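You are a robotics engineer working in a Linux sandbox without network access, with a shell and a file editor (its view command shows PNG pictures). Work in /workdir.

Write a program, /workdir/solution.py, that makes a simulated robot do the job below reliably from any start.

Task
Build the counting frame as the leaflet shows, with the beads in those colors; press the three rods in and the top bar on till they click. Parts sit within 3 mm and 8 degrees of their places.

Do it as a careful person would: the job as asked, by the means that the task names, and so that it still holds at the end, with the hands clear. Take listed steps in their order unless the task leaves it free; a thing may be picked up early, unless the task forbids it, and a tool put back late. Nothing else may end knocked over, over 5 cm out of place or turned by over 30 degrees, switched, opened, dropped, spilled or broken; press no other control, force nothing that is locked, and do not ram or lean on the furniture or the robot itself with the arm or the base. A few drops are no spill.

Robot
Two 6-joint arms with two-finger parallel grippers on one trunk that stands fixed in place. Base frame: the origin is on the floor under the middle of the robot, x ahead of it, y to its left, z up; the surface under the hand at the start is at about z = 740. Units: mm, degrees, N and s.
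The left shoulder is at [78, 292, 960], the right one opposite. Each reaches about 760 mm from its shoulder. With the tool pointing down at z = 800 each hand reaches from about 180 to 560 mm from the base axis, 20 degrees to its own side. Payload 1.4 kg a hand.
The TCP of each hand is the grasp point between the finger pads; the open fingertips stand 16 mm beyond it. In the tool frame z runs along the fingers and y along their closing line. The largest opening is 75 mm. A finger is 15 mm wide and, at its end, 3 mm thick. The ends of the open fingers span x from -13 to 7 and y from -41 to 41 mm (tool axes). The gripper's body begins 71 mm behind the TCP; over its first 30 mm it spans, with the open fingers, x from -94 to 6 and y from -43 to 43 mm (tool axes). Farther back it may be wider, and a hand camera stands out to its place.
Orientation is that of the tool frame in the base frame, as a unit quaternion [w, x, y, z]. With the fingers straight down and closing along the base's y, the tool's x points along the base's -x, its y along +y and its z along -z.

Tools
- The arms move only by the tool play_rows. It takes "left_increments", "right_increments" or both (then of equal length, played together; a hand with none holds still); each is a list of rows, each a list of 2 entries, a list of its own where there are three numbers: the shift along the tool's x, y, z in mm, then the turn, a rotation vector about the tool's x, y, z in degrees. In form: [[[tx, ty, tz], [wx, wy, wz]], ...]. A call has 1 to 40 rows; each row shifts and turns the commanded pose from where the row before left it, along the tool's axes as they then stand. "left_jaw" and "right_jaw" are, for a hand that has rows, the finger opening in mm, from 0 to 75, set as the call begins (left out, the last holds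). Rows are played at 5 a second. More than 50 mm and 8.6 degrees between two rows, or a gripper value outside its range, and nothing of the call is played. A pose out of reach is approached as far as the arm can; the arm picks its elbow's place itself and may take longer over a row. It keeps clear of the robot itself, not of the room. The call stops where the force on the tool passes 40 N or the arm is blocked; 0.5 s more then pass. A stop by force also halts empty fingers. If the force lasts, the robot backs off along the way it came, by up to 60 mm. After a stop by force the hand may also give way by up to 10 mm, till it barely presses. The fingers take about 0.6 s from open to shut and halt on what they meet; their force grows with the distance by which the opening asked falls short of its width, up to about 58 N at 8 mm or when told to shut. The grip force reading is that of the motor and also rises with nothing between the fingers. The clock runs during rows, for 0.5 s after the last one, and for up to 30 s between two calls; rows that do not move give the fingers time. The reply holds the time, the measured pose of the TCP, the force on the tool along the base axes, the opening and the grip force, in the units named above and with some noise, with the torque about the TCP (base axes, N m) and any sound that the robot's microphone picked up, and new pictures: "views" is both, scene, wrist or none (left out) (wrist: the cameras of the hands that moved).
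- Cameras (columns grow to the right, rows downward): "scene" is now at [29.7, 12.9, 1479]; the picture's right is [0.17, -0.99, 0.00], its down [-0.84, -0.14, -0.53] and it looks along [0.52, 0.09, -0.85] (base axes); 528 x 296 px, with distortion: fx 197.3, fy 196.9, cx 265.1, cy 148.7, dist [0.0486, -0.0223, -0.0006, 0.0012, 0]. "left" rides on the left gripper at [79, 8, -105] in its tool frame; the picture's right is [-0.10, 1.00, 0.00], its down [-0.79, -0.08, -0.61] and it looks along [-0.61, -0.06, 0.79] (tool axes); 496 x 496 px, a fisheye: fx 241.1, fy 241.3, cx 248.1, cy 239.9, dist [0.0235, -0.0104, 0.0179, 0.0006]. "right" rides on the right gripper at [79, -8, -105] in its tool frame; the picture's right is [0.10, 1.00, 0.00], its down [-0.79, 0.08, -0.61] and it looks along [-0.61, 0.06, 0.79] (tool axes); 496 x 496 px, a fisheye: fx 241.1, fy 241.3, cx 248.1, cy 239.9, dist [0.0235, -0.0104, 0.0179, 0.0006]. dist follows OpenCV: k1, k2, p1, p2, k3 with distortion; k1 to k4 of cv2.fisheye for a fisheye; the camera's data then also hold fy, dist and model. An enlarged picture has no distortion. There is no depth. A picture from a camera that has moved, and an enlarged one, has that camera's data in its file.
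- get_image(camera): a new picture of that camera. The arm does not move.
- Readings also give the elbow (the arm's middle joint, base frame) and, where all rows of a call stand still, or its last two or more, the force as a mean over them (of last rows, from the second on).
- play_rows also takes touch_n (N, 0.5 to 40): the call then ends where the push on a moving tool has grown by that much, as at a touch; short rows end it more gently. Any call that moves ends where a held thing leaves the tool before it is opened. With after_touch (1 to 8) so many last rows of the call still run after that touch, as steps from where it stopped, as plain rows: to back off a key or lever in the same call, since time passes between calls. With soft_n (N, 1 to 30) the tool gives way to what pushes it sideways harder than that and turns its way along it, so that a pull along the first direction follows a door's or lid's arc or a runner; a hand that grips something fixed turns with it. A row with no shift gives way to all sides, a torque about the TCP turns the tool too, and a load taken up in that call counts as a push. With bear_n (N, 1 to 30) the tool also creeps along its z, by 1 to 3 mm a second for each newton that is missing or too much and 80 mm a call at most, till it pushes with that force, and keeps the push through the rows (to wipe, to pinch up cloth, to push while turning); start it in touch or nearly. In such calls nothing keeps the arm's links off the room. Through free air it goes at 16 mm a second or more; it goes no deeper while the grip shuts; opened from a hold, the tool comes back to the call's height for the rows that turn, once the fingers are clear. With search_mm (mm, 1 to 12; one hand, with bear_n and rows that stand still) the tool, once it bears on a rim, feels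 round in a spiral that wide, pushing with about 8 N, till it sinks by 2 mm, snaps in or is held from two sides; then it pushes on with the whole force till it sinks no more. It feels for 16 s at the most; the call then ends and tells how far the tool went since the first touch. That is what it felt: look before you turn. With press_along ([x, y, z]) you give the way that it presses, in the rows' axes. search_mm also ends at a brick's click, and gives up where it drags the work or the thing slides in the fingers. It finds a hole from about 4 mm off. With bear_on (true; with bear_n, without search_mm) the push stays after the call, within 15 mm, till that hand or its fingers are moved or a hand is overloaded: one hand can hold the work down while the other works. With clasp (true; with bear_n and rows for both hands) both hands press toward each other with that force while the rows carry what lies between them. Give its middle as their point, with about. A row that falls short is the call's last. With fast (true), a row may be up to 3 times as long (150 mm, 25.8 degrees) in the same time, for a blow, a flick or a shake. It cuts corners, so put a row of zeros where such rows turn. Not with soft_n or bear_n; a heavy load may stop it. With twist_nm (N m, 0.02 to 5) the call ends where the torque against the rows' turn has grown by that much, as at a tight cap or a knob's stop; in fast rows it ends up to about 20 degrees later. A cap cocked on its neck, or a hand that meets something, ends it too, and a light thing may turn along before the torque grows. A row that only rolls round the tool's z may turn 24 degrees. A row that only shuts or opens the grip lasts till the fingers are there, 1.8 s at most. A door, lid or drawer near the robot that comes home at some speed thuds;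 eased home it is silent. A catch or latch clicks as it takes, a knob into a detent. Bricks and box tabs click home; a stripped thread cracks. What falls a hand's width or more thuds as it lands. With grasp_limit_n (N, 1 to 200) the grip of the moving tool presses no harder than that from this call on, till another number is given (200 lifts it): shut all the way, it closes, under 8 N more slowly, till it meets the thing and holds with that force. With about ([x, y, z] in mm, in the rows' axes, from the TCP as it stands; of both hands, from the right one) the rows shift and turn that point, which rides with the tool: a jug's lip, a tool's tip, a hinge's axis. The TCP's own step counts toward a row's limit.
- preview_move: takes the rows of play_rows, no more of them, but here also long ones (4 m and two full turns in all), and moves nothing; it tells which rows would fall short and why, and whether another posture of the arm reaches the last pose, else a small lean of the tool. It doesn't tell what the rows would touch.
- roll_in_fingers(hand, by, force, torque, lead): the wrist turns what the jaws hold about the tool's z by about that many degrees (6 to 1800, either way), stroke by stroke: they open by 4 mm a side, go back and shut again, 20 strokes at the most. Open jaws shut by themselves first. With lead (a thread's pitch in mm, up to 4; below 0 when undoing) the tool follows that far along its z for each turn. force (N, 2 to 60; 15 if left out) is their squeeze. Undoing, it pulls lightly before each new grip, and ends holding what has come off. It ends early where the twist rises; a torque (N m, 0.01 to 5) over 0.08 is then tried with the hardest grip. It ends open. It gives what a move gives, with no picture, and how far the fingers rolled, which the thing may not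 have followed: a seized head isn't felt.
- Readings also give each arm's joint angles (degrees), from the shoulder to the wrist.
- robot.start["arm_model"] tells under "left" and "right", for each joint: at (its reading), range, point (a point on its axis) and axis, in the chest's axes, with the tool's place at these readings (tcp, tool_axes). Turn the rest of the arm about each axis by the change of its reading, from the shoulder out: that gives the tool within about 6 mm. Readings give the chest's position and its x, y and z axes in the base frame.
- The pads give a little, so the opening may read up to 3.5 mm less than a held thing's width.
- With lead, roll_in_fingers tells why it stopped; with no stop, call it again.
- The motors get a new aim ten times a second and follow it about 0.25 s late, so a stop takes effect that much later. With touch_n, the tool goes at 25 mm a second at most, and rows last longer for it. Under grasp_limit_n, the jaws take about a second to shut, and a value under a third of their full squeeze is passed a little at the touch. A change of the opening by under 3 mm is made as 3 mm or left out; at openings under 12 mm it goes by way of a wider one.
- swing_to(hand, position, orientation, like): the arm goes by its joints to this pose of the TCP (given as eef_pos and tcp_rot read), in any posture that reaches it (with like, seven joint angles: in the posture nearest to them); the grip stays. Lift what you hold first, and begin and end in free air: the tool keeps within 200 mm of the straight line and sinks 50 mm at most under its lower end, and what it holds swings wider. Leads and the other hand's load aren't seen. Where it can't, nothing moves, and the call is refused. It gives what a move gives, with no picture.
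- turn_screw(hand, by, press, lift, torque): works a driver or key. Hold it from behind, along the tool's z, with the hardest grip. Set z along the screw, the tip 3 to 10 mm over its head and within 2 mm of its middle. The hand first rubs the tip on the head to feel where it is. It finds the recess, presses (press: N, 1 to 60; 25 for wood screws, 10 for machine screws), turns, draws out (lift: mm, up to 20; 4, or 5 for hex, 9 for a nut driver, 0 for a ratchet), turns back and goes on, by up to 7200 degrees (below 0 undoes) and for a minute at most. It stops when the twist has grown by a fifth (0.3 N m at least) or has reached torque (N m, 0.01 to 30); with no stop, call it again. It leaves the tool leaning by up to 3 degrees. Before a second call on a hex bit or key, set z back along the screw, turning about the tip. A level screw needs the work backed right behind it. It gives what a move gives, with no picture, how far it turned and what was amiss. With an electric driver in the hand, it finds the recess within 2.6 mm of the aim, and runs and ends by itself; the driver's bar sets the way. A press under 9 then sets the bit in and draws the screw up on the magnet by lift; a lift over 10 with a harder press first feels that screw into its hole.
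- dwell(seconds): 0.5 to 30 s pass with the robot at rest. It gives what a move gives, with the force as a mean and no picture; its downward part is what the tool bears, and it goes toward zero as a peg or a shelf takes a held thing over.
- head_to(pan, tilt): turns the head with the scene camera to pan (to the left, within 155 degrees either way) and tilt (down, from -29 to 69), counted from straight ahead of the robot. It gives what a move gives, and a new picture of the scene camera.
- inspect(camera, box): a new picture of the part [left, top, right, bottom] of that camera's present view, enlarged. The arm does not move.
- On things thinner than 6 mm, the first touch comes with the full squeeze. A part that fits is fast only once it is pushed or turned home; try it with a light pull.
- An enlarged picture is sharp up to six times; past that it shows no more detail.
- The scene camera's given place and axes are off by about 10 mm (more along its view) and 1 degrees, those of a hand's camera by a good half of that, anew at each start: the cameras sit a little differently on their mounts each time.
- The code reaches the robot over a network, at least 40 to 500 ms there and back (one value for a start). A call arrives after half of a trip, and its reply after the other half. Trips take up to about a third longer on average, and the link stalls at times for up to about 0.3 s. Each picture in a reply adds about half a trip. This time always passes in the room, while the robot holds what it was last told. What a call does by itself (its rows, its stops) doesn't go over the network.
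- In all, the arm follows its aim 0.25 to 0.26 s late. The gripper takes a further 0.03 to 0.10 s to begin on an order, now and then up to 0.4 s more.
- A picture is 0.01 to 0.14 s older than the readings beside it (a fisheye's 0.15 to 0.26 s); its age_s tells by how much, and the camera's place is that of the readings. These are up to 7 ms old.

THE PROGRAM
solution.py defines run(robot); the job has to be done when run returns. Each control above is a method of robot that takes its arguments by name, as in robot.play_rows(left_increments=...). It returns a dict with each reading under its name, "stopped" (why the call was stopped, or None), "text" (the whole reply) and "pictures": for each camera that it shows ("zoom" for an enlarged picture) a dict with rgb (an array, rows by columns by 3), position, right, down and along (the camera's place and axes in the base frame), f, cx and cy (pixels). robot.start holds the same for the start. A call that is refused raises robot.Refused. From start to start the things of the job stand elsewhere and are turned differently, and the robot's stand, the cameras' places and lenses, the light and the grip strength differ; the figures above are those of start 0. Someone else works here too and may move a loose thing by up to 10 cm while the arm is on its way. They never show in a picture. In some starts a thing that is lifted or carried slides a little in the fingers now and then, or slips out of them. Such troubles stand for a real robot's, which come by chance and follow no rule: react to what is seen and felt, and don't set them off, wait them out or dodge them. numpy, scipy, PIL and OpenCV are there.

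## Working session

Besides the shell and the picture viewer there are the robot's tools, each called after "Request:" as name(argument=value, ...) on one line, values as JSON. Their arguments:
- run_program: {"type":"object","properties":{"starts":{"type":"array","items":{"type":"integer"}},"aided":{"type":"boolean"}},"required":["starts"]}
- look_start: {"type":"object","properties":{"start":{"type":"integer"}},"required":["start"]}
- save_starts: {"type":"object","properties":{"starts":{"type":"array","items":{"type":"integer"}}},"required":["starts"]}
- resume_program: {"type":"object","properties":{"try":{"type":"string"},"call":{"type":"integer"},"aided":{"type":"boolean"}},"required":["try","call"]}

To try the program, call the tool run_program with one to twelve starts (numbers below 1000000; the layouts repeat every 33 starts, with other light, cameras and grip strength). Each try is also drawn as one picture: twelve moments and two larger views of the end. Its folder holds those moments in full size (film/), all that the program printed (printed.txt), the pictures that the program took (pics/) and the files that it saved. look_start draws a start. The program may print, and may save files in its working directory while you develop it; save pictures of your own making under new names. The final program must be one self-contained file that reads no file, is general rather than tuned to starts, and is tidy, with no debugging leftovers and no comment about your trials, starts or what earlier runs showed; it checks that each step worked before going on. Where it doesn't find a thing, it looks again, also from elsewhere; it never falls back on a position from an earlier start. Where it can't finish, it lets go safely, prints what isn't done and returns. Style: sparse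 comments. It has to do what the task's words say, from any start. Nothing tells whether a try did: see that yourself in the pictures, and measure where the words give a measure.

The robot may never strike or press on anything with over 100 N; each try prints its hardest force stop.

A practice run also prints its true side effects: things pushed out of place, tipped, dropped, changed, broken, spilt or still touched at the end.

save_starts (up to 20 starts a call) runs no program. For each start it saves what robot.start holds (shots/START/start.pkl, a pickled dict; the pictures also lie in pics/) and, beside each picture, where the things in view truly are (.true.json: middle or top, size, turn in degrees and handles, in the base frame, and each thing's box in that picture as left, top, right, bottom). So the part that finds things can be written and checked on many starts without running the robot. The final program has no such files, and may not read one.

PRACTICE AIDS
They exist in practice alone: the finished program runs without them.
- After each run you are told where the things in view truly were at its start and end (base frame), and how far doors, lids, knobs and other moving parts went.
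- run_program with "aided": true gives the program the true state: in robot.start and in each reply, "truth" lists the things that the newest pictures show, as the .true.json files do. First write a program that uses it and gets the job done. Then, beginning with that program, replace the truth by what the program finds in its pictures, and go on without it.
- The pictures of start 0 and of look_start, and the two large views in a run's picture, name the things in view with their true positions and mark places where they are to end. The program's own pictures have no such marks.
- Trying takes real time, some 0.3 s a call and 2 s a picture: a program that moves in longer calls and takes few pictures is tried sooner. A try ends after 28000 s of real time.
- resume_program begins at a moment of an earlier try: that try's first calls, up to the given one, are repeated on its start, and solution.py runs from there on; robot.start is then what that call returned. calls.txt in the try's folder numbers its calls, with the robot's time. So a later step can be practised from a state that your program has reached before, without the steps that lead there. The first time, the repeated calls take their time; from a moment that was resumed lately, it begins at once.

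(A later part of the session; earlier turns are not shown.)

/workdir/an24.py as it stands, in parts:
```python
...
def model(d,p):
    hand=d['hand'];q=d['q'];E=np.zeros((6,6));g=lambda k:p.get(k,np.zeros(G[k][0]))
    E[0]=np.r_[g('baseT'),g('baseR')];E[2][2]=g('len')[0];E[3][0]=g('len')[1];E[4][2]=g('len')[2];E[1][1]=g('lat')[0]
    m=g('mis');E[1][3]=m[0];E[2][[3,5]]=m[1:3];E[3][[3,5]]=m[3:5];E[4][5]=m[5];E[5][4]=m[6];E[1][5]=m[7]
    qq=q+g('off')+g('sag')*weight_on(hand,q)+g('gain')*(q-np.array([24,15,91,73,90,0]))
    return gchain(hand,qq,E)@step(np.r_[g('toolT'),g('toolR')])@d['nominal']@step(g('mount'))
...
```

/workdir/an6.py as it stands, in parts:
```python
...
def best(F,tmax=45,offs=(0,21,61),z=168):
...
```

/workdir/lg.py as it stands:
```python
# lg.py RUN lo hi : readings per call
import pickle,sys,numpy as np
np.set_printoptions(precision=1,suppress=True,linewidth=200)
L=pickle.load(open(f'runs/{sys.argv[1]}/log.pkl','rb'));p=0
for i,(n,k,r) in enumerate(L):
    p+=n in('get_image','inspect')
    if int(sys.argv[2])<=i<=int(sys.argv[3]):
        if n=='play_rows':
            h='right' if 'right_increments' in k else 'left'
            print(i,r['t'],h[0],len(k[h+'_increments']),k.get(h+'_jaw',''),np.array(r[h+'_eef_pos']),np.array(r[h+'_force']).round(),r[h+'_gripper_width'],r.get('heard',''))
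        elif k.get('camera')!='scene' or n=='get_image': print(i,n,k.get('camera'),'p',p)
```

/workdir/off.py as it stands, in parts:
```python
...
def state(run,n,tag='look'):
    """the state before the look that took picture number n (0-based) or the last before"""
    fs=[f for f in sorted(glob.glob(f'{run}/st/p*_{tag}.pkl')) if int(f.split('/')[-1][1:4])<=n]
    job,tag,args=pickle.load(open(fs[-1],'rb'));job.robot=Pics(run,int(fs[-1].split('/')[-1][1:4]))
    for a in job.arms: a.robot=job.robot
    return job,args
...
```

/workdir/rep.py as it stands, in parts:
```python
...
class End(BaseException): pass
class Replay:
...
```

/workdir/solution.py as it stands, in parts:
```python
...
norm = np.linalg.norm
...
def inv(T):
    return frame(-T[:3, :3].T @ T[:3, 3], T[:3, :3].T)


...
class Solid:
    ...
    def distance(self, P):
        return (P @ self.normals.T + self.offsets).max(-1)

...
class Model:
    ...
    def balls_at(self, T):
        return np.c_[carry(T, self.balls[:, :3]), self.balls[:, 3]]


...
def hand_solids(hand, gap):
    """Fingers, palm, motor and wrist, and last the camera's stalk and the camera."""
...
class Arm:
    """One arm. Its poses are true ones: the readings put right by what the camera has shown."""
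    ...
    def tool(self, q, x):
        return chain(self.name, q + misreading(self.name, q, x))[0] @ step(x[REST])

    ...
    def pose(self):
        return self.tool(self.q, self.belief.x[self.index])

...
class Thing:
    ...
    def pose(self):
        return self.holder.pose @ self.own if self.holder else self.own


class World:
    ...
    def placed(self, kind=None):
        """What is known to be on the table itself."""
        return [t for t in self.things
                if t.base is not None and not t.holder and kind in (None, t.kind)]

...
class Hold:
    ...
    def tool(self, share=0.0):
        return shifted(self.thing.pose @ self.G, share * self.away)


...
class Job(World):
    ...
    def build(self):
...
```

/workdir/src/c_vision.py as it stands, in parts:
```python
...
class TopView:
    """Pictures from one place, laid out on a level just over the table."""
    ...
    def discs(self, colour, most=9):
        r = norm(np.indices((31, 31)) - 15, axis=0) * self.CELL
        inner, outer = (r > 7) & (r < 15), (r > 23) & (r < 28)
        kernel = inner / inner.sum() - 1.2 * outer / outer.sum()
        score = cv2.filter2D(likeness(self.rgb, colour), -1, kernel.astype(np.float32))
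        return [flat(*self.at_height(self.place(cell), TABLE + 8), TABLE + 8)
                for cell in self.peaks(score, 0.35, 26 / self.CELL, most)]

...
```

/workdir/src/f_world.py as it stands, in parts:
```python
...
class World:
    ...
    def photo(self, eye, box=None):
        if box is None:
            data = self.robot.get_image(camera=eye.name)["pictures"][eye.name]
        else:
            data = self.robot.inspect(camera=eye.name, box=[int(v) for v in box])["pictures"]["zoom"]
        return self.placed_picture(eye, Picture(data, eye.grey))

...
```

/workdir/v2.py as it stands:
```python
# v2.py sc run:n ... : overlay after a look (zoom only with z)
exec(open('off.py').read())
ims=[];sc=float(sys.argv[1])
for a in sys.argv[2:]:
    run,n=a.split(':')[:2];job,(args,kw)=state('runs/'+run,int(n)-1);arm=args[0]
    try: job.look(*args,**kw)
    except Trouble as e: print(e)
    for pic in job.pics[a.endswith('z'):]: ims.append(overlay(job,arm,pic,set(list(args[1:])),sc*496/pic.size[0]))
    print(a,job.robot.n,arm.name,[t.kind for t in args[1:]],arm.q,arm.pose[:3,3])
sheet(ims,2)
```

Request:
run_program(starts=[33,34,35,36,39,40,42,43,46,50,51,52])

```text
start 33: the program ran to its end; ended at 864 s after 473 calls; force stops 0; side effects: none; picture: runs/027_start33/film.png
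truly, at the start (base frame, mm): counting frame foot middle [554.0, -1.0, 816.0], turned -83.0 degrees; red bead middle [458.0, 247.0, 748.0], turned 142.0 degrees; red bead middle [476.0, 163.0, 748.0], turned 104.0 degrees; red bead middle [467.0, -234.0, 748.0], turned -144.0 degrees; red bead middle [539.0, 263.0, 748.0], turned -167.0 degrees; blue bead middle [348.0, 266.0, 748.0], turned 99.0 degrees; blue bead middle [368.0, -242.0, 748.0], turned 130.0 degrees; blue bead middle [395.0, 330.0, 748.0], turned 119.0 degrees; blue bead middle [355.0, 166.0, 748.0], turned 140.0 degrees; green bead middle [324.0, 17.0, 748.0], turned 152.0 degrees; green bead middle [415.0, -164.0, 748.0], turned 47.0 degrees; green bead middle [525.0, -238.0, 748.0], turned -179.0 degrees; green bead middle [340.0, -177.0, 748.0], turned 151.0 degrees; yellow bead middle [675.0, -56.0, 748.0], turned -36.0 degrees; yellow bead middle [338.0, 88.0, 748.0], turned -169.0 degrees; yellow bead middle [671.0, 173.0, 748.0], turned 24.0 degrees
truly, at the end (base frame, mm): counting frame foot middle [554.0, -1.0, 816.0], turned -83.0 degrees; red bead middle [550.0, 41.0, 788.0], turned 75.0 degrees; red bead middle [549.0, 41.0, 804.0], turned 52.0 degrees; red bead middle [549.0, 40.0, 820.0], turned -141.0 degrees; red bead middle [549.0, 41.0, 772.0], turned 117.0 degrees; blue bead middle [554.0, -1.0, 788.0], turned 47.0 degrees; blue bead middle [554.0, -1.0, 804.0], turned -148.0 degrees; blue bead middle [555.0, -1.0, 820.0], turned 21.0 degrees; blue bead middle [554.0, -1.0, 772.0], turned 91.0 degrees; green bead middle [559.0, -43.0, 788.0], turned 104.0 degrees; green bead middle [559.0, -43.0, 804.0], turned 14.0 degrees; green bead middle [560.0, -43.0, 772.0],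 turned 172.0 degrees; green bead middle [560.0, -43.0, 820.0], turned 73.0 degrees; yellow bead middle [559.0, -42.0, 860.0], turned 6.0 degrees; yellow bead middle [549.0, 41.0, 860.0], turned 174.0 degrees; yellow bead middle [554.0, -1.0, 860.0], turned -12.0 degrees
|0 s1.8:1:2 k12 pin0.3,-0.4 F14 |1 s2.7:1:3 k10 pin0.1,-1.1 F22 |2 s1.8:0:0 k11 pin0.8,-0.2 F10 |3 <thud> |4 |5 |6 |7 |8 |9 |10 |11 |12 |13 d4 |14 |15 L(35,61)c6 |16 |17 |18 fo61 |19 F6 The counting frame is built.

start 34: the program ran to its end; ended at 893 s after 495 calls; force stops 0; side effects: none; picture: runs/027_start34/film.png
truly, at the start (base frame, mm): counting frame foot middle [549.0, -64.0, 816.0], turned -91.0 degrees; red bead middle [313.0, 295.0, 748.0], turned -95.0 degrees; red bead middle [272.0, 139.0, 748.0], turned -107.0 degrees; red bead middle [642.0, -130.0, 748.0], turned 20.0 degrees; red bead middle [616.0, 120.0, 748.0], turned 151.0 degrees; blue bead middle [322.0, 201.0, 748.0], turned -139.0 degrees; blue bead middle [534.0, -345.0, 748.0], turned 87.0 degrees; blue bead middle [474.0, 87.0, 748.0], turned -59.0 degrees; blue bead middle [288.0, 37.0, 748.0], turned 82.0 degrees; green bead middle [454.0, -245.0, 748.0], turned -11.0 degrees; green bead middle [287.0, -279.0, 748.0], turned 75.0 degrees; green bead middle [692.0, -344.0, 748.0], turned 81.0 degrees; green bead middle [282.0, -47.0, 748.0], turned -147.0 degrees; yellow bead middle [636.0, -10.0, 748.0], turned 38.0 degrees; yellow bead middle [546.0, 129.0, 748.0], turned -54.0 degrees; yellow bead middle [391.0, 101.0, 748.0], turned 129.0 degrees
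truly, at the end (base frame, mm): counting frame foot middle [549.0, -64.0, 816.0], turned -91.0 degrees; red bead middle [550.0, -22.0, 788.0], turned -153.0 degrees; red bead middle [550.0, -22.0, 772.0], turned -114.0 degrees; red bead middle [550.0, -22.0, 820.0], turned 43.0 degrees; red bead middle [550.0, -22.0, 804.0], turned 174.0 degrees; blue bead middle [549.0, -64.0, 788.0], turned 156.0 degrees; blue bead middle [549.0, -64.0, 804.0], turned 95.0 degrees; blue bead middle [550.0, -64.0, 772.0], turned -106.0 degrees; blue bead middle [549.0, -64.0, 820.0], turned 14.0 degrees; green bead middle [549.0, -106.0, 772.0], turned -38.0 degrees; green bead middle [548.0, -106.0, 820.0], turned 101.0 degrees; green bead middle [549.0, -106.0, 804.0], turned 177.0 degrees; green bead middle [549.0, -106.0, 788.0], turned -151.0 degrees; yellow bead middle [550.0, -64.0, 860.0], turned 49.0 degrees; yellow bead middle [548.0, -106.0, 860.0], turned -100.0 degrees; yellow bead middle [550.0, -22.0, 860.0], turned 125.0 degrees
behind yellow [635. -10.] room-1 d5 lay [318.  84.] room-0 |0 s1.8:0:1 k12 pin0.7,-0.9 F18 |1 s2.7:1:3 k9 pin-0.2,-1.8 F18 |2 s1.8:0:0 k12 pin0.2,-0.9 F10 |3 <thud> |4 |5 |6 |7 |8 |9 |10 |11 |12 |13 |14 |15 |16 |17 |18 m [-3.  0.  1.] n |19 n F14 The counting frame is built.

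start 35: the program ran to its end; ended at 813 s after 465 calls; force stops 0; side effects: none; picture: runs/027_start35/film.png
truly, at the start (base frame, mm): counting frame foot middle [468.0, -60.0, 816.0], turned -87.0 degrees; red bead middle [436.0, 86.0, 748.0], turned 173.0 degrees; red bead middle [560.0, -2.0, 748.0], turned 86.0 degrees; red bead middle [277.0, -305.0, 748.0], turned 111.0 degrees; red bead middle [286.0, 121.0, 748.0], turned 89.0 degrees; blue bead middle [505.0, 141.0, 748.0], turned -24.0 degrees; blue bead middle [369.0, -212.0, 748.0], turned -29.0 degrees; blue bead middle [254.0, 206.0, 748.0], turned -27.0 degrees; blue bead middle [636.0, 282.0, 748.0], turned 57.0 degrees; green bead middle [241.0, -37.0, 748.0], turned -3.0 degrees; green bead middle [442.0, -221.0, 748.0], turned -75.0 degrees; green bead middle [457.0, -345.0, 748.0], turned 49.0 degrees; green bead middle [286.0, 298.0, 748.0], turned -124.0 degrees; yellow bead middle [461.0, -281.0, 748.0], turned 125.0 degrees; yellow bead middle [244.0, 47.0, 748.0], turned 112.0 degrees; yellow bead middle [479.0, 230.0, 748.0], turned -65.0 degrees
truly, at the end (base frame, mm): counting frame foot middle [468.0, -60.0, 816.0], turned -87.0 degrees; red bead middle [465.0, -18.0, 804.0], turned 142.0 degrees; red bead middle [466.0, -19.0, 788.0], turned 45.0 degrees; red bead middle [465.0, -19.0, 820.0], turned -79.0 degrees; red bead middle [465.0, -18.0, 772.0], turned 117.0 degrees; blue bead middle [467.0, -60.0, 804.0], turned -83.0 degrees; blue bead middle [468.0, -61.0, 772.0], turned 53.0 degrees; blue bead middle [468.0, -61.0, 788.0], turned -9.0 degrees; blue bead middle [468.0, -60.0, 820.0], turned -28.0 degrees; green bead middle [470.0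, -103.0, 804.0], turned 6.0 degrees; green bead middle [470.0, -102.0, 788.0], turned 9.0 degrees; green bead middle [470.0, -102.0, 772.0], turned 136.0 degrees; green bead middle [470.0, -103.0, 820.0], turned -100.0 degrees; yellow bead middle [466.0, -18.0, 860.0], turned 173.0 degrees; yellow bead middle [470.0, -102.0, 860.0], turned 90.0 degrees; yellow bead middle [468.0, -60.0, 860.0], turned -115.0 degrees
|0 s1.8:1:2 k11 pin0.1,0.0 F10 |1 s1.8:1:3 k9 pin-0.4,-0.9 F10 |2 s1.8:1:2 k9 pin0.3,1.0 F10 |3 d4 |4 |5 |6 |7 |8 |9 |10 |11 |12 fo62 |13 |14 |15 |16 |17 |18 |19 F10 The counting frame is built.

start 36: the program ran to its end; ended at 1010 s after 533 calls; force stops 0; side effects: none; picture: runs/027_start36/film.png
truly, at the start (base frame, mm): counting frame foot middle [527.0, 141.0, 816.0], turned -99.0 degrees; red bead middle [446.0, 285.0, 748.0], turned -19.0 degrees; red bead middle [402.0, 176.0, 748.0], turned -55.0 degrees; red bead middle [250.0, 100.0, 748.0], turned -85.0 degrees; red bead middle [323.0, 137.0, 748.0], turned -80.0 degrees; blue bead middle [566.0, 294.0, 748.0], turned 162.0 degrees; blue bead middle [353.0, -176.0, 748.0], turned 115.0 degrees; blue bead middle [249.0, 242.0, 748.0], turned -30.0 degrees; blue bead middle [255.0, -79.0, 748.0], turned -55.0 degrees; green bead middle [571.0, -126.0, 748.0], turned 30.0 degrees; green bead middle [454.0, -105.0, 748.0], turned 11.0 degrees; green bead middle [277.0, -150.0, 748.0], turned 150.0 degrees; green bead middle [531.0, -9.0, 748.0], turned 86.0 degrees; yellow bead middle [292.0, -250.0, 748.0], turned 107.0 degrees; yellow bead middle [472.0, -35.0, 748.0], turned -178.0 degrees; yellow bead middle [310.0, 216.0, 748.0], turned -168.0 degrees
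truly, at the end (base frame, mm): counting frame foot middle [511.0, 133.0, 816.0], turned -95.0 degrees; red bead middle [514.0, 175.0, 788.0], turned -113.0 degrees; red bead middle [514.0, 174.0, 804.0], turned -137.0 degrees; red bead middle [515.0, 175.0, 772.0], turned -104.0 degrees; red bead middle [515.0, 174.0, 820.0], turned -143.0 degrees; blue bead middle [511.0, 132.0, 788.0], turned 91.0 degrees; blue bead middle [511.0, 132.0, 804.0], turned 82.0 degrees; blue bead middle [511.0, 132.0, 820.0], turned -42.0 degrees; blue bead middle [511.0, 132.0, 772.0], turned -75.0 degrees; green bead middle [508.0, 91.0, 804.0], turned 86.0 degrees; green bead middle [507.0, 91.0, 788.0], turned -9.0 degrees; green bead middle [507.0, 91.0, 772.0], turned 131.0 degrees; green bead middle [508.0, 90.0, 820.0], turned 116.0 degrees; yellow bead middle [511.0, 132.0, 860.0], turned 115.0 degrees; yellow bead middle [514.0, 174.0, 860.0], turned 157.0 degrees; yellow bead middle [507.0, 91.0, 860.0], turned 62.0 degrees
haul 0 [-15. -13.] [516. 128.] -94 [ 4. -3.  1.] [510. 133.] -95 |0 m [ 2. -3.  2.] s2.7:3:2 k11 pin-0.2,-2.6 F22 |1 s2.3:2:1 k9 pin0.4,-0.5 F18 |2 s1.8:1:1 k10 pin0.4,-0.2 F14 |3 d12 |4 |5 |6 retry red p60 found red [403. 192. 748.] 0 
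  !! #220 p60 the red part is not where it was !! |7 |8 d4 |9 d4 |10 n retry foot p96 fo50 |11 fo56 |12 |13 |14 |15 stuck6 |16 |17 |18 |19 n F14 The counting frame is built.

start 39: the program ran to its end; ended at 1084 s after 484 calls; force stops 0; side effects: none; picture: runs/027_start39/film.png
truly, at the start (base frame, mm): counting frame foot middle [520.0, -100.0, 816.0], turned -90.0 degrees; red bead middle [612.0, 62.0, 748.0], turned -104.0 degrees; red bead middle [374.0, 89.0, 748.0], turned -169.0 degrees; red bead middle [377.0, -303.0, 748.0], turned -164.0 degrees; red bead middle [471.0, -243.0, 748.0], turned 169.0 degrees; blue bead middle [519.0, 164.0, 748.0], turned 70.0 degrees; blue bead middle [441.0, 55.0, 748.0], turned 127.0 degrees; blue bead middle [608.0, -87.0, 748.0], turned 124.0 degrees; blue bead middle [620.0, -207.0, 748.0], turned 38.0 degrees; green bead middle [412.0, -390.0, 748.0], turned -46.0 degrees; green bead middle [654.0, -366.0, 748.0], turned 58.0 degrees; green bead middle [479.0, -365.0, 748.0], turned 28.0 degrees; green bead middle [313.0, 120.0, 748.0], turned 148.0 degrees; yellow bead middle [414.0, -112.0, 748.0], turned -64.0 degrees; yellow bead middle [435.0, -174.0, 748.0], turned 48.0 degrees; yellow bead middle [297.0, 21.0, 748.0], turned -179.0 degrees
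truly, at the end (base frame, mm): counting frame foot middle [519.0, -100.0, 816.0], turned -90.0 degrees; red bead middle [519.0, -58.0, 820.0], turned -90.0 degrees; red bead middle [519.0, -58.0, 772.0], turned -141.0 degrees; red bead middle [519.0, -58.0, 788.0], turned -67.0 degrees; red bead middle [520.0, -58.0, 804.0], turned -97.0 degrees; blue bead middle [520.0, -100.0, 820.0], turned 32.0 degrees; blue bead middle [519.0, -100.0, 772.0], turned 161.0 degrees; blue bead middle [519.0, -100.0, 788.0], turned 141.0 degrees; blue bead middle [519.0, -100.0, 804.0], turned 117.0 degrees; green bead middle [519.0, -142.0, 804.0], turned 58.0 degrees; green bead middle [520.0, -142.0, 820.0], turned 150.0 degrees; green bead middle [520.0, -142.0, 788.0], turned 135.0 degrees; green bead middle [519.0, -142.0, 772.0], turned -177.0 degrees; yellow bead middle [519.0, -101.0, 860.0], turned -29.0 degrees; yellow bead middle [519.0, -142.0, 860.0], turned 102.0 degrees; yellow bead middle [520.0, -58.0, 860.0], turned 175.0 degrees
missing ['blue'] search 625 -213 behind blue [606. -87.] room-1 lay [422. -28.] |0 s1.8:1:1 k12 pin0.0,-0.8 F14 |1 s2.7:1:3 k10 pin0.1,-1.4 F14 |2 s1.8:1:-1 k11 pin0.0,-0.8 F14 |3 |4 |5 |6 |7 |8 |9 |10 |11 |12 |13 |14 |15 |16 |17 |18 |19 n n n n F18 The counting frame is built.

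start 40: the program ran to its end; ended at 811 s after 461 calls; force stops 0; side effects: none; picture: runs/027_start40/film.png
truly, at the start (base frame, mm): counting frame foot middle [473.0, -202.0, 816.0], turned -96.0 degrees; red bead middle [321.0, -57.0, 748.0], turned 46.0 degrees; red bead middle [256.0, 62.0, 748.0], turned 17.0 degrees; red bead middle [577.0, -322.0, 748.0], turned -152.0 degrees; red bead middle [389.0, 89.0, 748.0], turned -125.0 degrees; blue bead middle [293.0, 3.0, 748.0], turned 167.0 degrees; blue bead middle [299.0, -390.0, 748.0], turned 14.0 degrees; blue bead middle [442.0, -53.0, 748.0], turned 57.0 degrees; blue bead middle [420.0, -406.0, 748.0], turned -82.0 degrees; green bead middle [582.0, -195.0, 748.0], turned 139.0 degrees; green bead middle [404.0, -474.0, 748.0], turned 4.0 degrees; green bead middle [342.0, -496.0, 748.0], turned -54.0 degrees; green bead middle [324.0, 84.0, 748.0], turned 9.0 degrees; yellow bead middle [243.0, -129.0, 748.0], turned -41.0 degrees; yellow bead middle [546.0, -10.0, 748.0], turned 47.0 degrees; yellow bead middle [589.0, -126.0, 748.0], turned 115.0 degrees
truly, at the end (base frame, mm): counting frame foot middle [472.0, -201.0, 816.0], turned -96.0 degrees; red bead middle [477.0, -159.0, 772.0], turned 84.0 degrees; red bead middle [477.0, -159.0, 788.0], turned 24.0 degrees; red bead middle [476.0, -160.0, 820.0], turned -94.0 degrees; red bead middle [477.0, -160.0, 804.0], turned -85.0 degrees; blue bead middle [472.0, -201.0, 772.0], turned -165.0 degrees; blue bead middle [472.0, -201.0, 804.0], turned 142.0 degrees; blue bead middle [472.0, -201.0, 820.0], turned 98.0 degrees; blue bead middle [472.0, -201.0, 788.0], turned 15.0 degrees; green bead middle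 [467.0, -243.0, 820.0], turned 139.0 degrees; green bead middle [468.0, -243.0, 788.0], turned 113.0 degrees; green bead middle [467.0, -243.0, 772.0], turned 67.0 degrees; green bead middle [467.0, -243.0, 804.0], turned 38.0 degrees; yellow bead middle [472.0, -201.0, 860.0], turned -64.0 degrees; yellow bead middle [477.0, -159.0, 860.0], turned 66.0 degrees; yellow bead middle [468.0, -243.0, 860.0], turned 102.0 degrees
|0 s2.7:2:2 k11 pin0.1,-0.8 F18 |1 s1.8:1:3 k10 pin-0.8,-1.0 F18 |2 s1.8:1:1 k10 pin-0.1,2.6 F10 |3 |4 |5 |6 |7 |8 |9 |10 |11 |12 fo55 |13 |14 |15 |16 |17 |18 |19 F18 The counting frame is built.

start 42: the program ran to its end; ended at 903 s after 509 calls; force stops 0; side effects: none; picture: runs/027_start42/film.png
truly, at the start (base frame, mm): counting frame foot middle [554.0, -106.0, 816.0], turned 113.0 degrees; red bead middle [617.0, 165.0, 748.0], turned 39.0 degrees; red bead middle [547.0, 165.0, 748.0], turned -53.0 degrees; red bead middle [321.0, -345.0, 748.0], turned -163.0 degrees; red bead middle [373.0, 93.0, 748.0], turned -131.0 degrees; blue bead middle [435.0, 31.0, 748.0], turned 79.0 degrees; blue bead middle [335.0, -280.0, 748.0], turned -6.0 degrees; blue bead middle [377.0, 193.0, 748.0], turned -129.0 degrees; blue bead middle [527.0, 67.0, 748.0], turned 31.0 degrees; green bead middle [469.0, -259.0, 748.0], turned -174.0 degrees; green bead middle [278.0, -34.0, 748.0], turned -116.0 degrees; green bead middle [460.0, -355.0, 748.0], turned 116.0 degrees; green bead middle [466.0, 175.0, 748.0], turned 174.0 degrees; yellow bead middle [639.0, -285.0, 748.0], turned -154.0 degrees; yellow bead middle [306.0, 30.0, 748.0], turned -135.0 degrees; yellow bead middle [297.0, 181.0, 748.0], turned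 139.0 degrees
truly, at the end (base frame, mm): counting frame foot middle [539.0, -83.0, 816.0], turned 117.0 degrees; red bead middle [558.0, -121.0, 820.0], turned -30.0 degrees; red bead middle [558.0, -121.0, 804.0], turned -59.0 degrees; red bead middle [558.0, -121.0, 788.0], turned -98.0 degrees; red bead middle [557.0, -121.0, 772.0], turned 163.0 degrees; blue bead middle [538.0, -83.0, 772.0], turned 51.0 degrees; blue bead middle [538.0, -84.0, 820.0], turned 87.0 degrees; blue bead middle [538.0, -83.0, 788.0], turned -157.0 degrees; blue bead middle [538.0, -83.0, 804.0], turned -15.0 degrees; green bead middle [520.0, -46.0, 820.0], turned -102.0 degrees; green bead middle [520.0, -46.0, 788.0], turned -113.0 degrees; green bead middle [519.0, -46.0, 804.0], turned 159.0 degrees; green bead middle [520.0, -46.0, 772.0], turned 127.0 degrees; yellow bead middle [520.0, -46.0, 860.0], turned -74.0 degrees; yellow bead middle [539.0, -83.0, 860.0], turned 138.0 degrees; yellow bead middle [558.0, -121.0, 860.0], turned 51.0 degrees
haul 8 [-16.  28.] [539. -79.] 114 [4. 5. 1.] [539. -84.] 117 |0 s1.8:2:2 k11 pin-0.8,0.0 F10 |1 m [2. 2. 2.] s1.8:2:3 k11 pin-1.1,0.4 F10 |2 s1.8:1:-0 k11 pin0.0,-0.9 F14 |3 d3 |4 |5 |6 retry foot p63 d5 |7 |8 |9 |10 |11 fo60 |12 |13 |14 |15 |16 |17 |18 |19 F10 The counting frame is built.

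start 43: the program ran to its end; ended at 904 s after 486 calls; force stops 0; side effects: none; picture: runs/027_start43/film.png
truly, at the start (base frame, mm): counting frame foot middle [499.0, -123.0, 816.0], turned -91.0 degrees; red bead middle [334.0, 126.0, 748.0], turned 88.0 degrees; red bead middle [607.0, 210.0, 748.0], turned 147.0 degrees; red bead middle [356.0, -313.0, 748.0], turned 153.0 degrees; red bead middle [400.0, 25.0, 748.0], turned 87.0 degrees; blue bead middle [389.0, 138.0, 748.0], turned 160.0 degrees; blue bead middle [341.0, -393.0, 748.0], turned -121.0 degrees; blue bead middle [487.0, 37.0, 748.0], turned 104.0 degrees; blue bead middle [452.0, 132.0, 748.0], turned 56.0 degrees; green bead middle [631.0, -207.0, 748.0], turned 77.0 degrees; green bead middle [274.0, -352.0, 748.0], turned 82.0 degrees; green bead middle [439.0, -338.0, 748.0], turned 42.0 degrees; green bead middle [522.0, 126.0, 748.0], turned 67.0 degrees; yellow bead middle [296.0, -294.0, 748.0], turned 112.0 degrees; yellow bead middle [597.0, -130.0, 748.0], turned 88.0 degrees; yellow bead middle [336.0, 211.0, 748.0], turned -76.0 degrees
truly, at the end (base frame, mm): counting frame foot middle [498.0, -123.0, 816.0], turned -92.0 degrees; red bead middle [499.0, -81.0, 788.0], turned 109.0 degrees; red bead middle [499.0, -81.0, 820.0], turned 109.0 degrees; red bead middle [499.0, -81.0, 804.0], turned -72.0 degrees; red bead middle [500.0, -82.0, 772.0], turned 121.0 degrees; blue bead middle [497.0, -123.0, 788.0], turned -172.0 degrees; blue bead middle [498.0, -123.0, 772.0], turned -8.0 degrees; blue bead middle [497.0, -123.0, 804.0], turned 158.0 degrees; blue bead middle [498.0, -123.0, 820.0], turned 9.0 degrees; green bead middle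 [497.0, -165.0, 788.0], turned 141.0 degrees; green bead middle [497.0, -166.0, 804.0], turned 33.0 degrees; green bead middle [497.0, -165.0, 772.0], turned 135.0 degrees; green bead middle [496.0, -165.0, 820.0], turned 109.0 degrees; yellow bead middle [498.0, -123.0, 860.0], turned 115.0 degrees; yellow bead middle [496.0, -165.0, 860.0], turned 93.0 degrees; yellow bead middle [499.0, -81.0, 860.0], turned -93.0 degrees
|0 s1.8:0:1 k12 pin0.0,-0.6 F18 |1 s3.5:2:2 k11 pin0.1,-1.2 F14 |2 s1.8:1:1 k12 pin0.1,-0.1 F22 |3 |4 |5 |6 |7 |8 |9 m [-2. -3.  0.] |10 |11 |12 d3 |13 |14 |15 |16 |17 |18 |19 n F6 The counting frame is built.

start 46: the program ran to its end; ended at 818 s after 472 calls; force stops 0; side effects: none; picture: runs/027_start46/film.png
truly, at the start (base frame, mm): counting frame foot middle [491.0, -100.0, 816.0], turned -94.0 degrees; red bead middle [581.0, 21.0, 748.0], turned -103.0 degrees; red bead middle [574.0, 227.0, 748.0], turned -18.0 degrees; red bead middle [468.0, -302.0, 748.0], turned -144.0 degrees; red bead middle [265.0, -170.0, 748.0], turned 39.0 degrees; blue bead middle [244.0, 256.0, 748.0], turned -156.0 degrees; blue bead middle [307.0, -301.0, 748.0], turned -29.0 degrees; blue bead middle [384.0, 23.0, 748.0], turned -109.0 degrees; blue bead middle [582.0, -130.0, 748.0], turned -25.0 degrees; green bead middle [240.0, -234.0, 748.0], turned -103.0 degrees; green bead middle [375.0, -295.0, 748.0], turned -150.0 degrees; green bead middle [419.0, -367.0, 748.0], turned -163.0 degrees; green bead middle [584.0, -192.0, 748.0], turned 149.0 degrees; yellow bead middle [372.0, -171.0, 748.0], turned 62.0 degrees; yellow bead middle [416.0, 98.0, 748.0], turned -27.0 degrees; yellow bead middle [340.0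, 83.0, 748.0], turned -7.0 degrees
truly, at the end (base frame, mm): counting frame foot middle [491.0, -100.0, 816.0], turned -94.0 degrees; red bead middle [494.0, -59.0, 804.0], turned -154.0 degrees; red bead middle [494.0, -59.0, 820.0], turned -89.0 degrees; red bead middle [494.0, -58.0, 772.0], turned -53.0 degrees; red bead middle [494.0, -58.0, 788.0], turned -173.0 degrees; blue bead middle [490.0, -100.0, 804.0], turned -153.0 degrees; blue bead middle [490.0, -100.0, 788.0], turned 30.0 degrees; blue bead middle [490.0, -100.0, 772.0], turned -69.0 degrees; blue bead middle [490.0, -100.0, 820.0], turned -14.0 degrees; green bead middle [488.0, -142.0, 804.0], turned 129.0 degrees; green bead middle [488.0, -142.0, 772.0], turned -69.0 degrees; green bead middle [488.0, -142.0, 788.0], turned -69.0 degrees; green bead middle [488.0, -142.0, 820.0], turned -170.0 degrees; yellow bead middle [491.0, -100.0, 860.0], turned 94.0 degrees; yellow bead middle [487.0, -142.0, 860.0], turned -29.0 degrees; yellow bead middle [494.0, -58.0, 860.0], turned -17.0 degrees
|0 s1.8:1:2 k12 pin0.2,-0.0 F14 |1 s1.8:1:2 k12 pin0.1,-1.0 F18 |2 s1.8:1:1 k10 pin0.5,-0.7 F6 |3 |4 |5 d5 |6 |7 |8 |9 |10 |11 |12 |13 |14 room-3 |15 |16 |17 fo62 |18 |19 n n n n n n F14 The counting frame is built.

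start 50: the program ran to its end; ended at 856 s after 480 calls; force stops 0; side effects: none; picture: runs/027_start50/film.png
truly, at the start (base frame, mm): counting frame foot middle [550.0, -50.0, 816.0], turned 91.0 degrees; red bead middle [407.0, 150.0, 748.0], turned -138.0 degrees; red bead middle [636.0, 223.0, 748.0], turned 174.0 degrees; red bead middle [468.0, -291.0, 748.0], turned -97.0 degrees; red bead middle [376.0, -227.0, 748.0], turned -154.0 degrees; blue bead middle [540.0, 144.0, 748.0], turned -171.0 degrees; blue bead middle [448.0, -220.0, 748.0], turned -19.0 degrees; blue bead middle [474.0, 117.0, 748.0], turned 136.0 degrees; blue bead middle [411.0, 78.0, 748.0], turned -108.0 degrees; green bead middle [551.0, -272.0, 748.0], turned -46.0 degrees; green bead middle [693.0, -278.0, 748.0], turned -54.0 degrees; green bead middle [680.0, -173.0, 748.0], turned 131.0 degrees; green bead middle [555.0, 234.0, 748.0], turned -118.0 degrees; yellow bead middle [658.0, -22.0, 748.0], turned -48.0 degrees; yellow bead middle [343.0, 142.0, 748.0], turned -43.0 degrees; yellow bead middle [665.0, 121.0, 748.0], turned 58.0 degrees
truly, at the end (base frame, mm): counting frame foot middle [550.0, -50.0, 816.0], turned 91.0 degrees; red bead middle [551.0, -92.0, 788.0], turned 168.0 degrees; red bead middle [551.0, -92.0, 820.0], turned 135.0 degrees; red bead middle [551.0, -92.0, 772.0], turned -112.0 degrees; red bead middle [551.0, -91.0, 804.0], turned -142.0 degrees; blue bead middle [550.0, -50.0, 820.0], turned -164.0 degrees; blue bead middle [551.0, -50.0, 772.0], turned -33.0 degrees; blue bead middle [550.0, -50.0, 788.0], turned 94.0 degrees; blue bead middle [550.0, -50.0, 804.0], turned -163.0 degrees; green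 bead middle [549.0, -8.0, 772.0], turned 12.0 degrees; green bead middle [549.0, -8.0, 804.0], turned -44.0 degrees; green bead middle [550.0, -8.0, 820.0], turned -164.0 degrees; green bead middle [549.0, -8.0, 788.0], turned -101.0 degrees; yellow bead middle [550.0, -8.0, 860.0], turned -69.0 degrees; yellow bead middle [551.0, -92.0, 860.0], turned -37.0 degrees; yellow bead middle [550.0, -50.0, 860.0], turned 26.0 degrees
|0 s1.8:0:3 k11 pin0.3,0.6 F18 |1 s1.8:0:2 k12 pin-0.1,1.4 F14 |2 s1.8:-1:-0 k10 pin-0.1,2.1 F22 |3 |4 |5 re51 |6 d3 |7 |8 |9 |10 |11 |12 fo59 |13 |14 |15 |16 |17 stuck7 |18 room-4 ye51 |19 F10 seat 0.49/108 [-0. -0.] fo61 seat 0.68/152 [0. 0.] The counting frame is built.

start 51: the program ran to its end; ended at 833 s after 467 calls; force stops 0; side effects: none; picture: runs/027_start51/film.png
truly, at the start (base frame, mm): counting frame foot middle [459.0, 15.0, 816.0], turned -93.0 degrees; red bead middle [384.0, 178.0, 748.0], turned 93.0 degrees; red bead middle [454.0, 201.0, 748.0], turned 173.0 degrees; red bead middle [431.0, -160.0, 748.0], turned 18.0 degrees; red bead middle [277.0, 283.0, 748.0], turned 118.0 degrees; blue bead middle [534.0, 179.0, 748.0], turned 109.0 degrees; blue bead middle [344.0, -238.0, 748.0], turned 172.0 degrees; blue bead middle [252.0, -25.0, 748.0], turned 94.0 degrees; blue bead middle [252.0, 380.0, 748.0], turned 3.0 degrees; green bead middle [550.0, -95.0, 748.0], turned 17.0 degrees; green bead middle [555.0, -21.0, 748.0], turned -92.0 degrees; green bead middle [586.0, -213.0, 748.0], turned 157.0 degrees; green bead middle [280.0, 129.0, 748.0], turned -75.0 degrees; yellow bead middle [314.0, -165.0, 748.0], turned 3.0 degrees; yellow bead middle [351.0, 247.0, 748.0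], turned -128.0 degrees; yellow bead middle [502.0, 265.0, 748.0], turned -2.0 degrees
truly, at the end (base frame, mm): counting frame foot middle [459.0, 15.0, 816.0], turned -93.0 degrees; red bead middle [460.0, 56.0, 788.0], turned 6.0 degrees; red bead middle [460.0, 56.0, 772.0], turned 96.0 degrees; red bead middle [460.0, 56.0, 804.0], turned 68.0 degrees; red bead middle [461.0, 56.0, 820.0], turned 121.0 degrees; blue bead middle [458.0, 14.0, 772.0], turned 41.0 degrees; blue bead middle [459.0, 15.0, 788.0], turned -120.0 degrees; blue bead middle [459.0, 15.0, 804.0], turned 76.0 degrees; blue bead middle [459.0, 15.0, 820.0], turned 67.0 degrees; green bead middle [456.0, -28.0, 788.0], turned 51.0 degrees; green bead middle [457.0, -27.0, 820.0], turned -48.0 degrees; green bead middle [457.0, -28.0, 804.0], turned -92.0 degrees; green bead middle [457.0, -27.0, 772.0], turned -51.0 degrees; yellow bead middle [459.0, 14.0, 860.0], turned 15.0 degrees; yellow bead middle [457.0, -28.0, 860.0], turned -126.0 degrees; yellow bead middle [460.0, 57.0, 860.0], turned -60.0 degrees
missing ['green'] search 590 -204 |0 s1.8:1:3 k12 pin0.1,-0.4 F10 |1 s1.8:1:3 k10 pin0.5,-0.8 F14 |2 s1.8:-0:2 k11 pin0.1,-0.0 F14 |3 |4 |5 |6 |7 |8 |9 |10 |11 |12 |13 |14 |15 |16 |17 |18 |19 F18 The counting frame is built.

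start 52: the program ran to its end; ended at 952 s after 464 calls; force stops 0; side effects: none; picture: runs/027_start52/film.png
truly, at the start (base frame, mm): counting frame foot middle [456.0, -145.0, 816.0], turned -94.0 degrees; red bead middle [549.0, -227.0, 748.0], turned 16.0 degrees; red bead middle [250.0, 181.0, 748.0], turned -45.0 degrees; red bead middle [600.0, -383.0, 748.0], turned -166.0 degrees; red bead middle [398.0, -2.0, 748.0], turned -128.0 degrees; blue bead middle [314.0, 56.0, 748.0], turned 31.0 degrees; blue bead middle [248.0, -294.0, 748.0], turned 163.0 degrees; blue bead middle [398.0, 127.0, 748.0], turned -75.0 degrees; blue bead middle [509.0, 75.0, 748.0], turned -22.0 degrees; green bead middle [323.0, -309.0, 748.0], turned -10.0 degrees; green bead middle [253.0, -370.0, 748.0], turned -79.0 degrees; green bead middle [238.0, -204.0, 748.0], turned -100.0 degrees; green bead middle [249.0, -76.0, 748.0], turned -163.0 degrees; yellow bead middle [411.0, -357.0, 748.0], turned -7.0 degrees; yellow bead middle [619.0, 111.0, 748.0], turned 6.0 degrees; yellow bead middle [573.0, -118.0, 748.0], turned -41.0 degrees
truly, at the end (base frame, mm): counting frame foot middle [492.0, -56.0, 816.0], turned -104.0 degrees; red bead middle [503.0, -15.0, 820.0], turned 69.0 degrees; red bead middle [502.0, -15.0, 804.0], turned -58.0 degrees; red bead middle [502.0, -14.0, 788.0], turned -104.0 degrees; red bead middle [503.0, -15.0, 772.0], turned -117.0 degrees; blue bead middle [493.0, -55.0, 772.0], turned 53.0 degrees; blue bead middle [492.0, -56.0, 804.0], turned -124.0 degrees; blue bead middle [492.0, -56.0, 788.0], turned -64.0 degrees; blue bead middle [492.0, -55.0, 820.0], turned 25.0 degrees; green bead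 middle [482.0, -96.0, 772.0], turned 67.0 degrees; green bead middle [483.0, -96.0, 820.0], turned -77.0 degrees; green bead middle [482.0, -97.0, 804.0], turned -39.0 degrees; green bead middle [483.0, -97.0, 788.0], turned -163.0 degrees; yellow bead middle [502.0, -15.0, 860.0], turned 34.0 degrees; yellow bead middle [493.0, -55.0, 860.0], turned -43.0 degrees; yellow bead middle [483.0, -96.0, 860.0], turned -49.0 degrees
|0 retry rod p18 
  !! #38 p18 the rod part is not where it was !! lost foot [ 455. -144.] found foot [491. -55. 740.] 0 s2.3:2:3 k11 pin0.1,-1.3 F14 |1 s1.8:1:1 k12 pin0.6,-1.0 F18 |2 s1.8:-1:0 k12 pin0.3,-0.6 F10 |3 <thud> |4 |5 |6 |7 |8 |9 |10 |11 fo61 |12 |13 |14 |15 |16 |17 |18 fo60 |19 F14 The counting frame is built.
```

View /workdir/runs/027_start36/film.png

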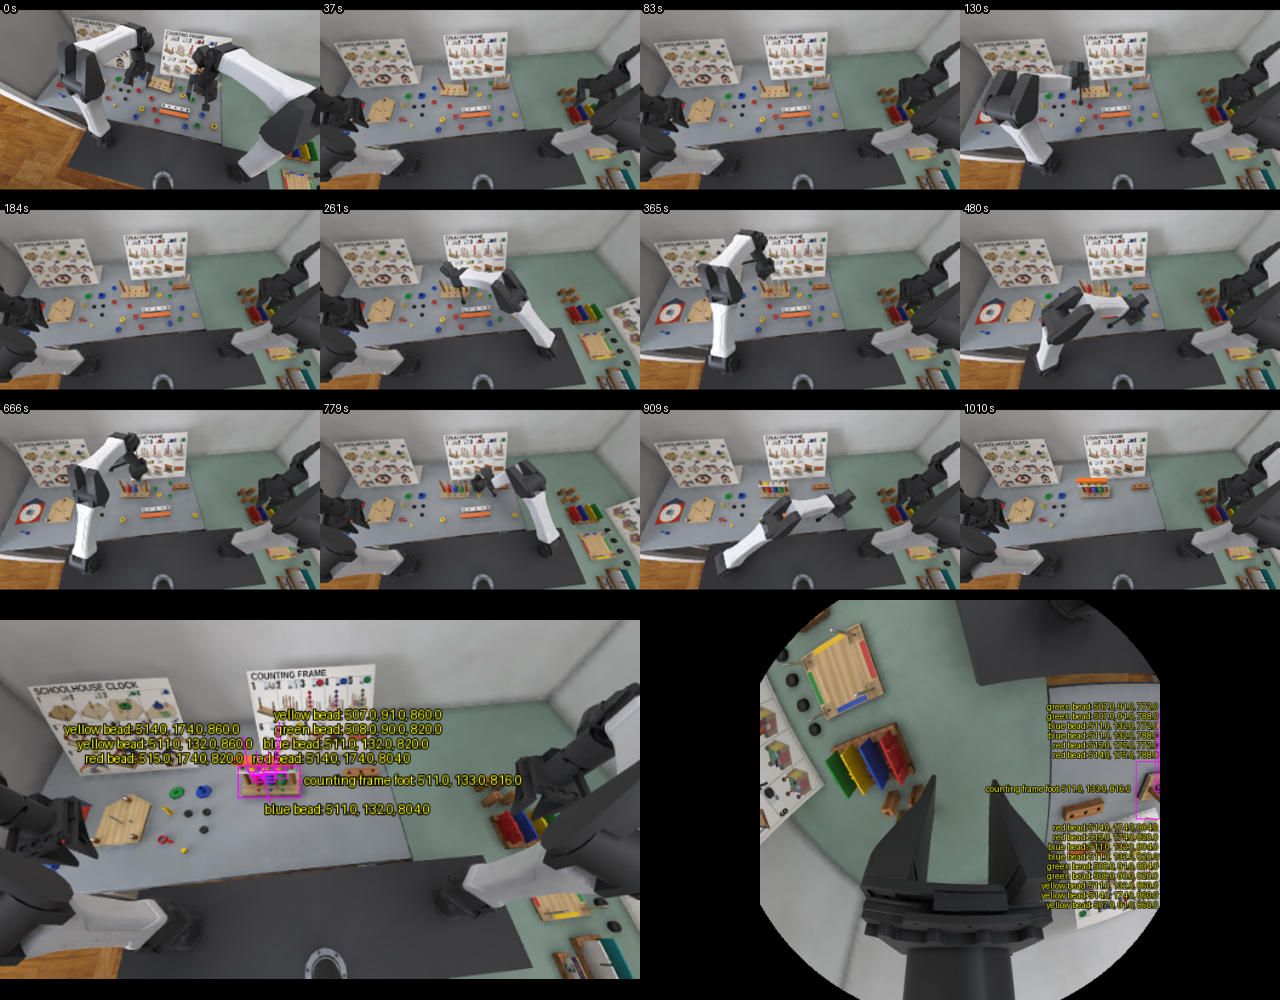

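```bash
cd /workdir && cp -r src src_027; for s in 36 42 46 50 39 52; do echo $s; done | timeout 570 xargs -P2 -I{} sh -c 'OMP_NUM_THREADS=1 python rep.py runs/027_start{} >tmp/rep{}.txt 2>&1'; ls runs/027_start{36,42,46,50,39,52}/st | wc -l
```

```text
574
```

```bash
cd /workdir && cat > near.py <<'EOF'
# near.py RUN hi : closest passes of hand solids (beyond the fingertips) to loose things, at the readings
import sys
sys.argv,A=sys.argv[:1],sys.argv[1:]
import rep
run_='runs/'+A[0];exec(open(run_+'/solution.py').read())
def note(*a): pass
R=rep.Replay(run_);job=Job(R);p0=Arm.play
names='tip mid root tip mid root palm motor wrist stalk camera'.split()
def play(self,rows,jaw=None):
    trail=list(self.trail);p0(self,rows,jaw);best=(99,)
    for k,q in enumerate(trail+[self.q]):
        T=self.tool(q,job.belief.x[self.index])
        for t in job.placed():
            B=t.model.balls_at(inv(T)@t.pose)
            if norm(B[:,:3],axis=1).min()>260: continue
            for n,s in zip(names,hand_solids(self.name,round(self.gap))):
                if n!='tip' and not(n=='mid' and len(rows)<9): best=min(best,(round((s.distance(B[:,:3])-B[:,3]).min(),1),n,t.kind,k==len(trail),tuple(t.pose[:2,3].round().tolist())))
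    if best[0]<float(A[2]): print(len(R.log)-1,self.name,len(rows),best)
    if len(R.log)>int(A[1]): raise rep.End()
Arm.play=play
try: job.build()
except rep.End: pass
EOF
python near.py 027_start36 222 12; python lg.py 027_start36 28 44
```

```text
32 right 4 (np.float64(10.1), 'root', 'foot', True, (525.0, 141.0))
33 right 8 (np.float64(10.1), 'root', 'foot', False, (525.0, 141.0))
36 right 8 (np.float64(11.5), 'camera', 'beam', False, (363.0, -0.0))
50 left 7 (np.float64(10.7), 'root', 'rack', True, (524.0, -196.0))
51 left 2 (np.float64(10.6), 'root', 'rack', True, (524.0, -196.0))
52 left 2 (np.float64(11.6), 'root', 'rack', True, (524.0, -196.0))
53 left 4 (np.float64(2.4), 'root', 'rack', True, (524.0, -196.0))
84 left 4 (np.float64(10.7), 'palm', 'foot', True, (509.0, 132.0))
86 left 3 (np.float64(7.1), 'root', 'foot', True, (509.0, 132.0))
87 left 6 (np.float64(10.7), 'root', 'foot', False, (509.0, 132.0))
95 right 4 (np.float64(3.8), 'root', 'rack', True, (524.0, -196.0))
111 right 11 (np.float64(10.4), 'mid', 'foot', False, (509.0, 132.0))
130 right 4 (np.float64(3.8), 'root', 'rack', True, (524.0, -196.0))
144 right 11 (np.float64(8.2), 'mid', 'foot', False, (509.0, 133.0))
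145 right 4 (np.float64(11.4), 'root', 'foot', True, (509.0, 133.0))
146 right 4 (np.float64(11.2), 'palm', 'foot', True, (509.0, 133.0))
149 right 4 (np.float64(10.5), 'root', 'foot', True, (509.0, 133.0))
150 right 4 (np.float64(10.5), 'root', 'foot', False, (509.0, 133.0))
151 right 4 (np.float64(9.7), 'palm', 'foot', True, (509.0, 133.0))
152 right 4 (np.float64(8.7), 'palm', 'foot', True, (509.0, 133.0))
153 right 6 (np.float64(10.5), 'root', 'foot', False, (509.0, 133.0))
154 right 3 (np.float64(3.3), 'root', 'foot', True, (509.0, 133.0))
155 right 6 (np.float64(6.9), 'root', 'foot', False, (509.0, 133.0))
176 left 8 (np.float64(8.1), 'root', 'foot', False, (511.0, 132.0))
177 left 3 (np.float64(11.1), 'palm', 'foot', True, (511.0, 132.0))
178 left 10 (np.float64(8.8), 'mid', 'foot', False, (511.0, 132.0))
194 left 8 (np.float64(7.9), 'root', 'foot', True, (511.0, 133.0))
195 left 3 (np.float64(11.0), 'root', 'foot', True, (511.0, 133.0))
196 left 10 (np.float64(8.1), 'mid', 'foot', False, (511.0, 133.0))
203 left 5 (np.float64(6.3), 'root', 'foot', False, (511.0, 133.0))
204 left 4 (np.float64(6.8), 'root', 'foot', True, (511.0, 133.0))
205 left 6 (np.float64(10.7), 'root', 'foot', False, (511.0, 133.0))
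212 left 6 (np.float64(9.3), 'root', 'foot', False, (511.0, 133.0))
213 left 3 (np.float64(11.7), 'palm', 'foot', True, (511.0, 133.0))
28 60.9 r 28 40.0 [497.5 173.6 815.8] [-4. -5. -0.] 40.0 
29 get_image right p 16
30 62.9 r 4  [509.9 185.9 808. ] [-4. -4.  1.] 40.0 
31 65.0 r 7  [542.6 214.5 790.5] [-7. -8.  1.] 40.0 
32 66.7 r 4 0.0 [542.9 214.3 790.7] [-7. -7.  2.] 19.8 
33 69.1 r 8  [519.6 207.7 791.3] [10. 12. -1.] 19.8 
34 70.6 r 4  [519.1 208.6 791.7] [ 4.  5. -0.] 19.8 
35 72.2 r 3 40.0 [519.1 208.5 791.7] [ 3.  3. -3.] 39.6 
36 74.5 r 8  [473.6 169.5 818.6] [ 4.  4. -2.] 39.6 
37 82.7 r 35  [ 212.1 -462.5 1000.7] [-1.  2. -2.] 39.6 
38 get_image scene p 17
```

```bash
cd /workdir && cat > an53.py <<'EOF'
exec(open('off.py').read())
def note(*a): pass
run='runs/027_start36'
for f in sorted(glob.glob(run+'/st/*_look.pkl')):
    n=int(f.split('/')[-1][1:4])
    if n>60: break
    job,(args,kw)=state(run,n);arm=args[0];pic=job.photo(arm)
    print(n+1,arm.name,[t.kind for t in args[1:]],[tuple(T[:2,3].round().tolist()) for T in TopView([pic]).discs('red') if T[0,3]<460 and 50<T[1,3]<300])
EOF
python an53.py; python v2.py 1.2 027_start36:95 027_start42:62
```

```text
16 right ['foot'] [(402.0, 188.0), (440.0, 272.0)]
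24 left ['rack'] []
25 left ['rack'] []
26 left ['rod', 'foot'] []
28 left ['foot'] []
30 left ['foot'] [(453.0, 287.0)]
31 right ['rack'] []
32 right ['rod', 'foot'] [(449.0, 296.0), (404.0, 182.0), (437.0, 272.0)]
34 right ['foot'] [(447.0, 293.0), (404.0, 178.0), (439.0, 266.0)]
36 right ['foot'] [(447.0, 286.0), (405.0, 179.0)]
37 right ['rack'] []
38 right ['rod', 'foot'] []
40 right ['foot'] []
42 right ['foot'] [(451.0, 284.0)]
43 left ['red'] [(246.0, 101.0), (322.0, 137.0), (403.0, 178.0)]
44 left ['red', 'foot'] [(329.0, 141.0), (405.0, 181.0), (450.0, 290.0)]
46 left ['red', 'foot'] [(320.0, 135.0), (399.0, 173.0), (443.0, 284.0)]
48 left ['foot'] [(404.0, 174.0), (451.0, 286.0)]
50 left ['red'] [(401.0, 177.0), (445.0, 286.0)]
51 left ['red', 'foot'] [(323.0, 137.0), (399.0, 175.0)]
53 left ['foot'] [(407.0, 176.0)]
55 left ['red'] [(322.0, 135.0), (402.0, 175.0)]
56 left ['red', 'foot'] [(322.0, 139.0)]
58 left ['foot'] []
60 left ['red'] [(402.0, 191.0)]
retry foot p96 fo50 027_start36:95 96 right ['foot'] [ 55.   65.2  37.5  52.  127.3  47.5] [451.5 138.1 862. ]
retry foot p63 d5 027_start42:62 63 left ['red', 'foot'] [38.9 58.3 41.7 31.3 85.5  0.5] [ 553.8 -117.6  925.7]
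```

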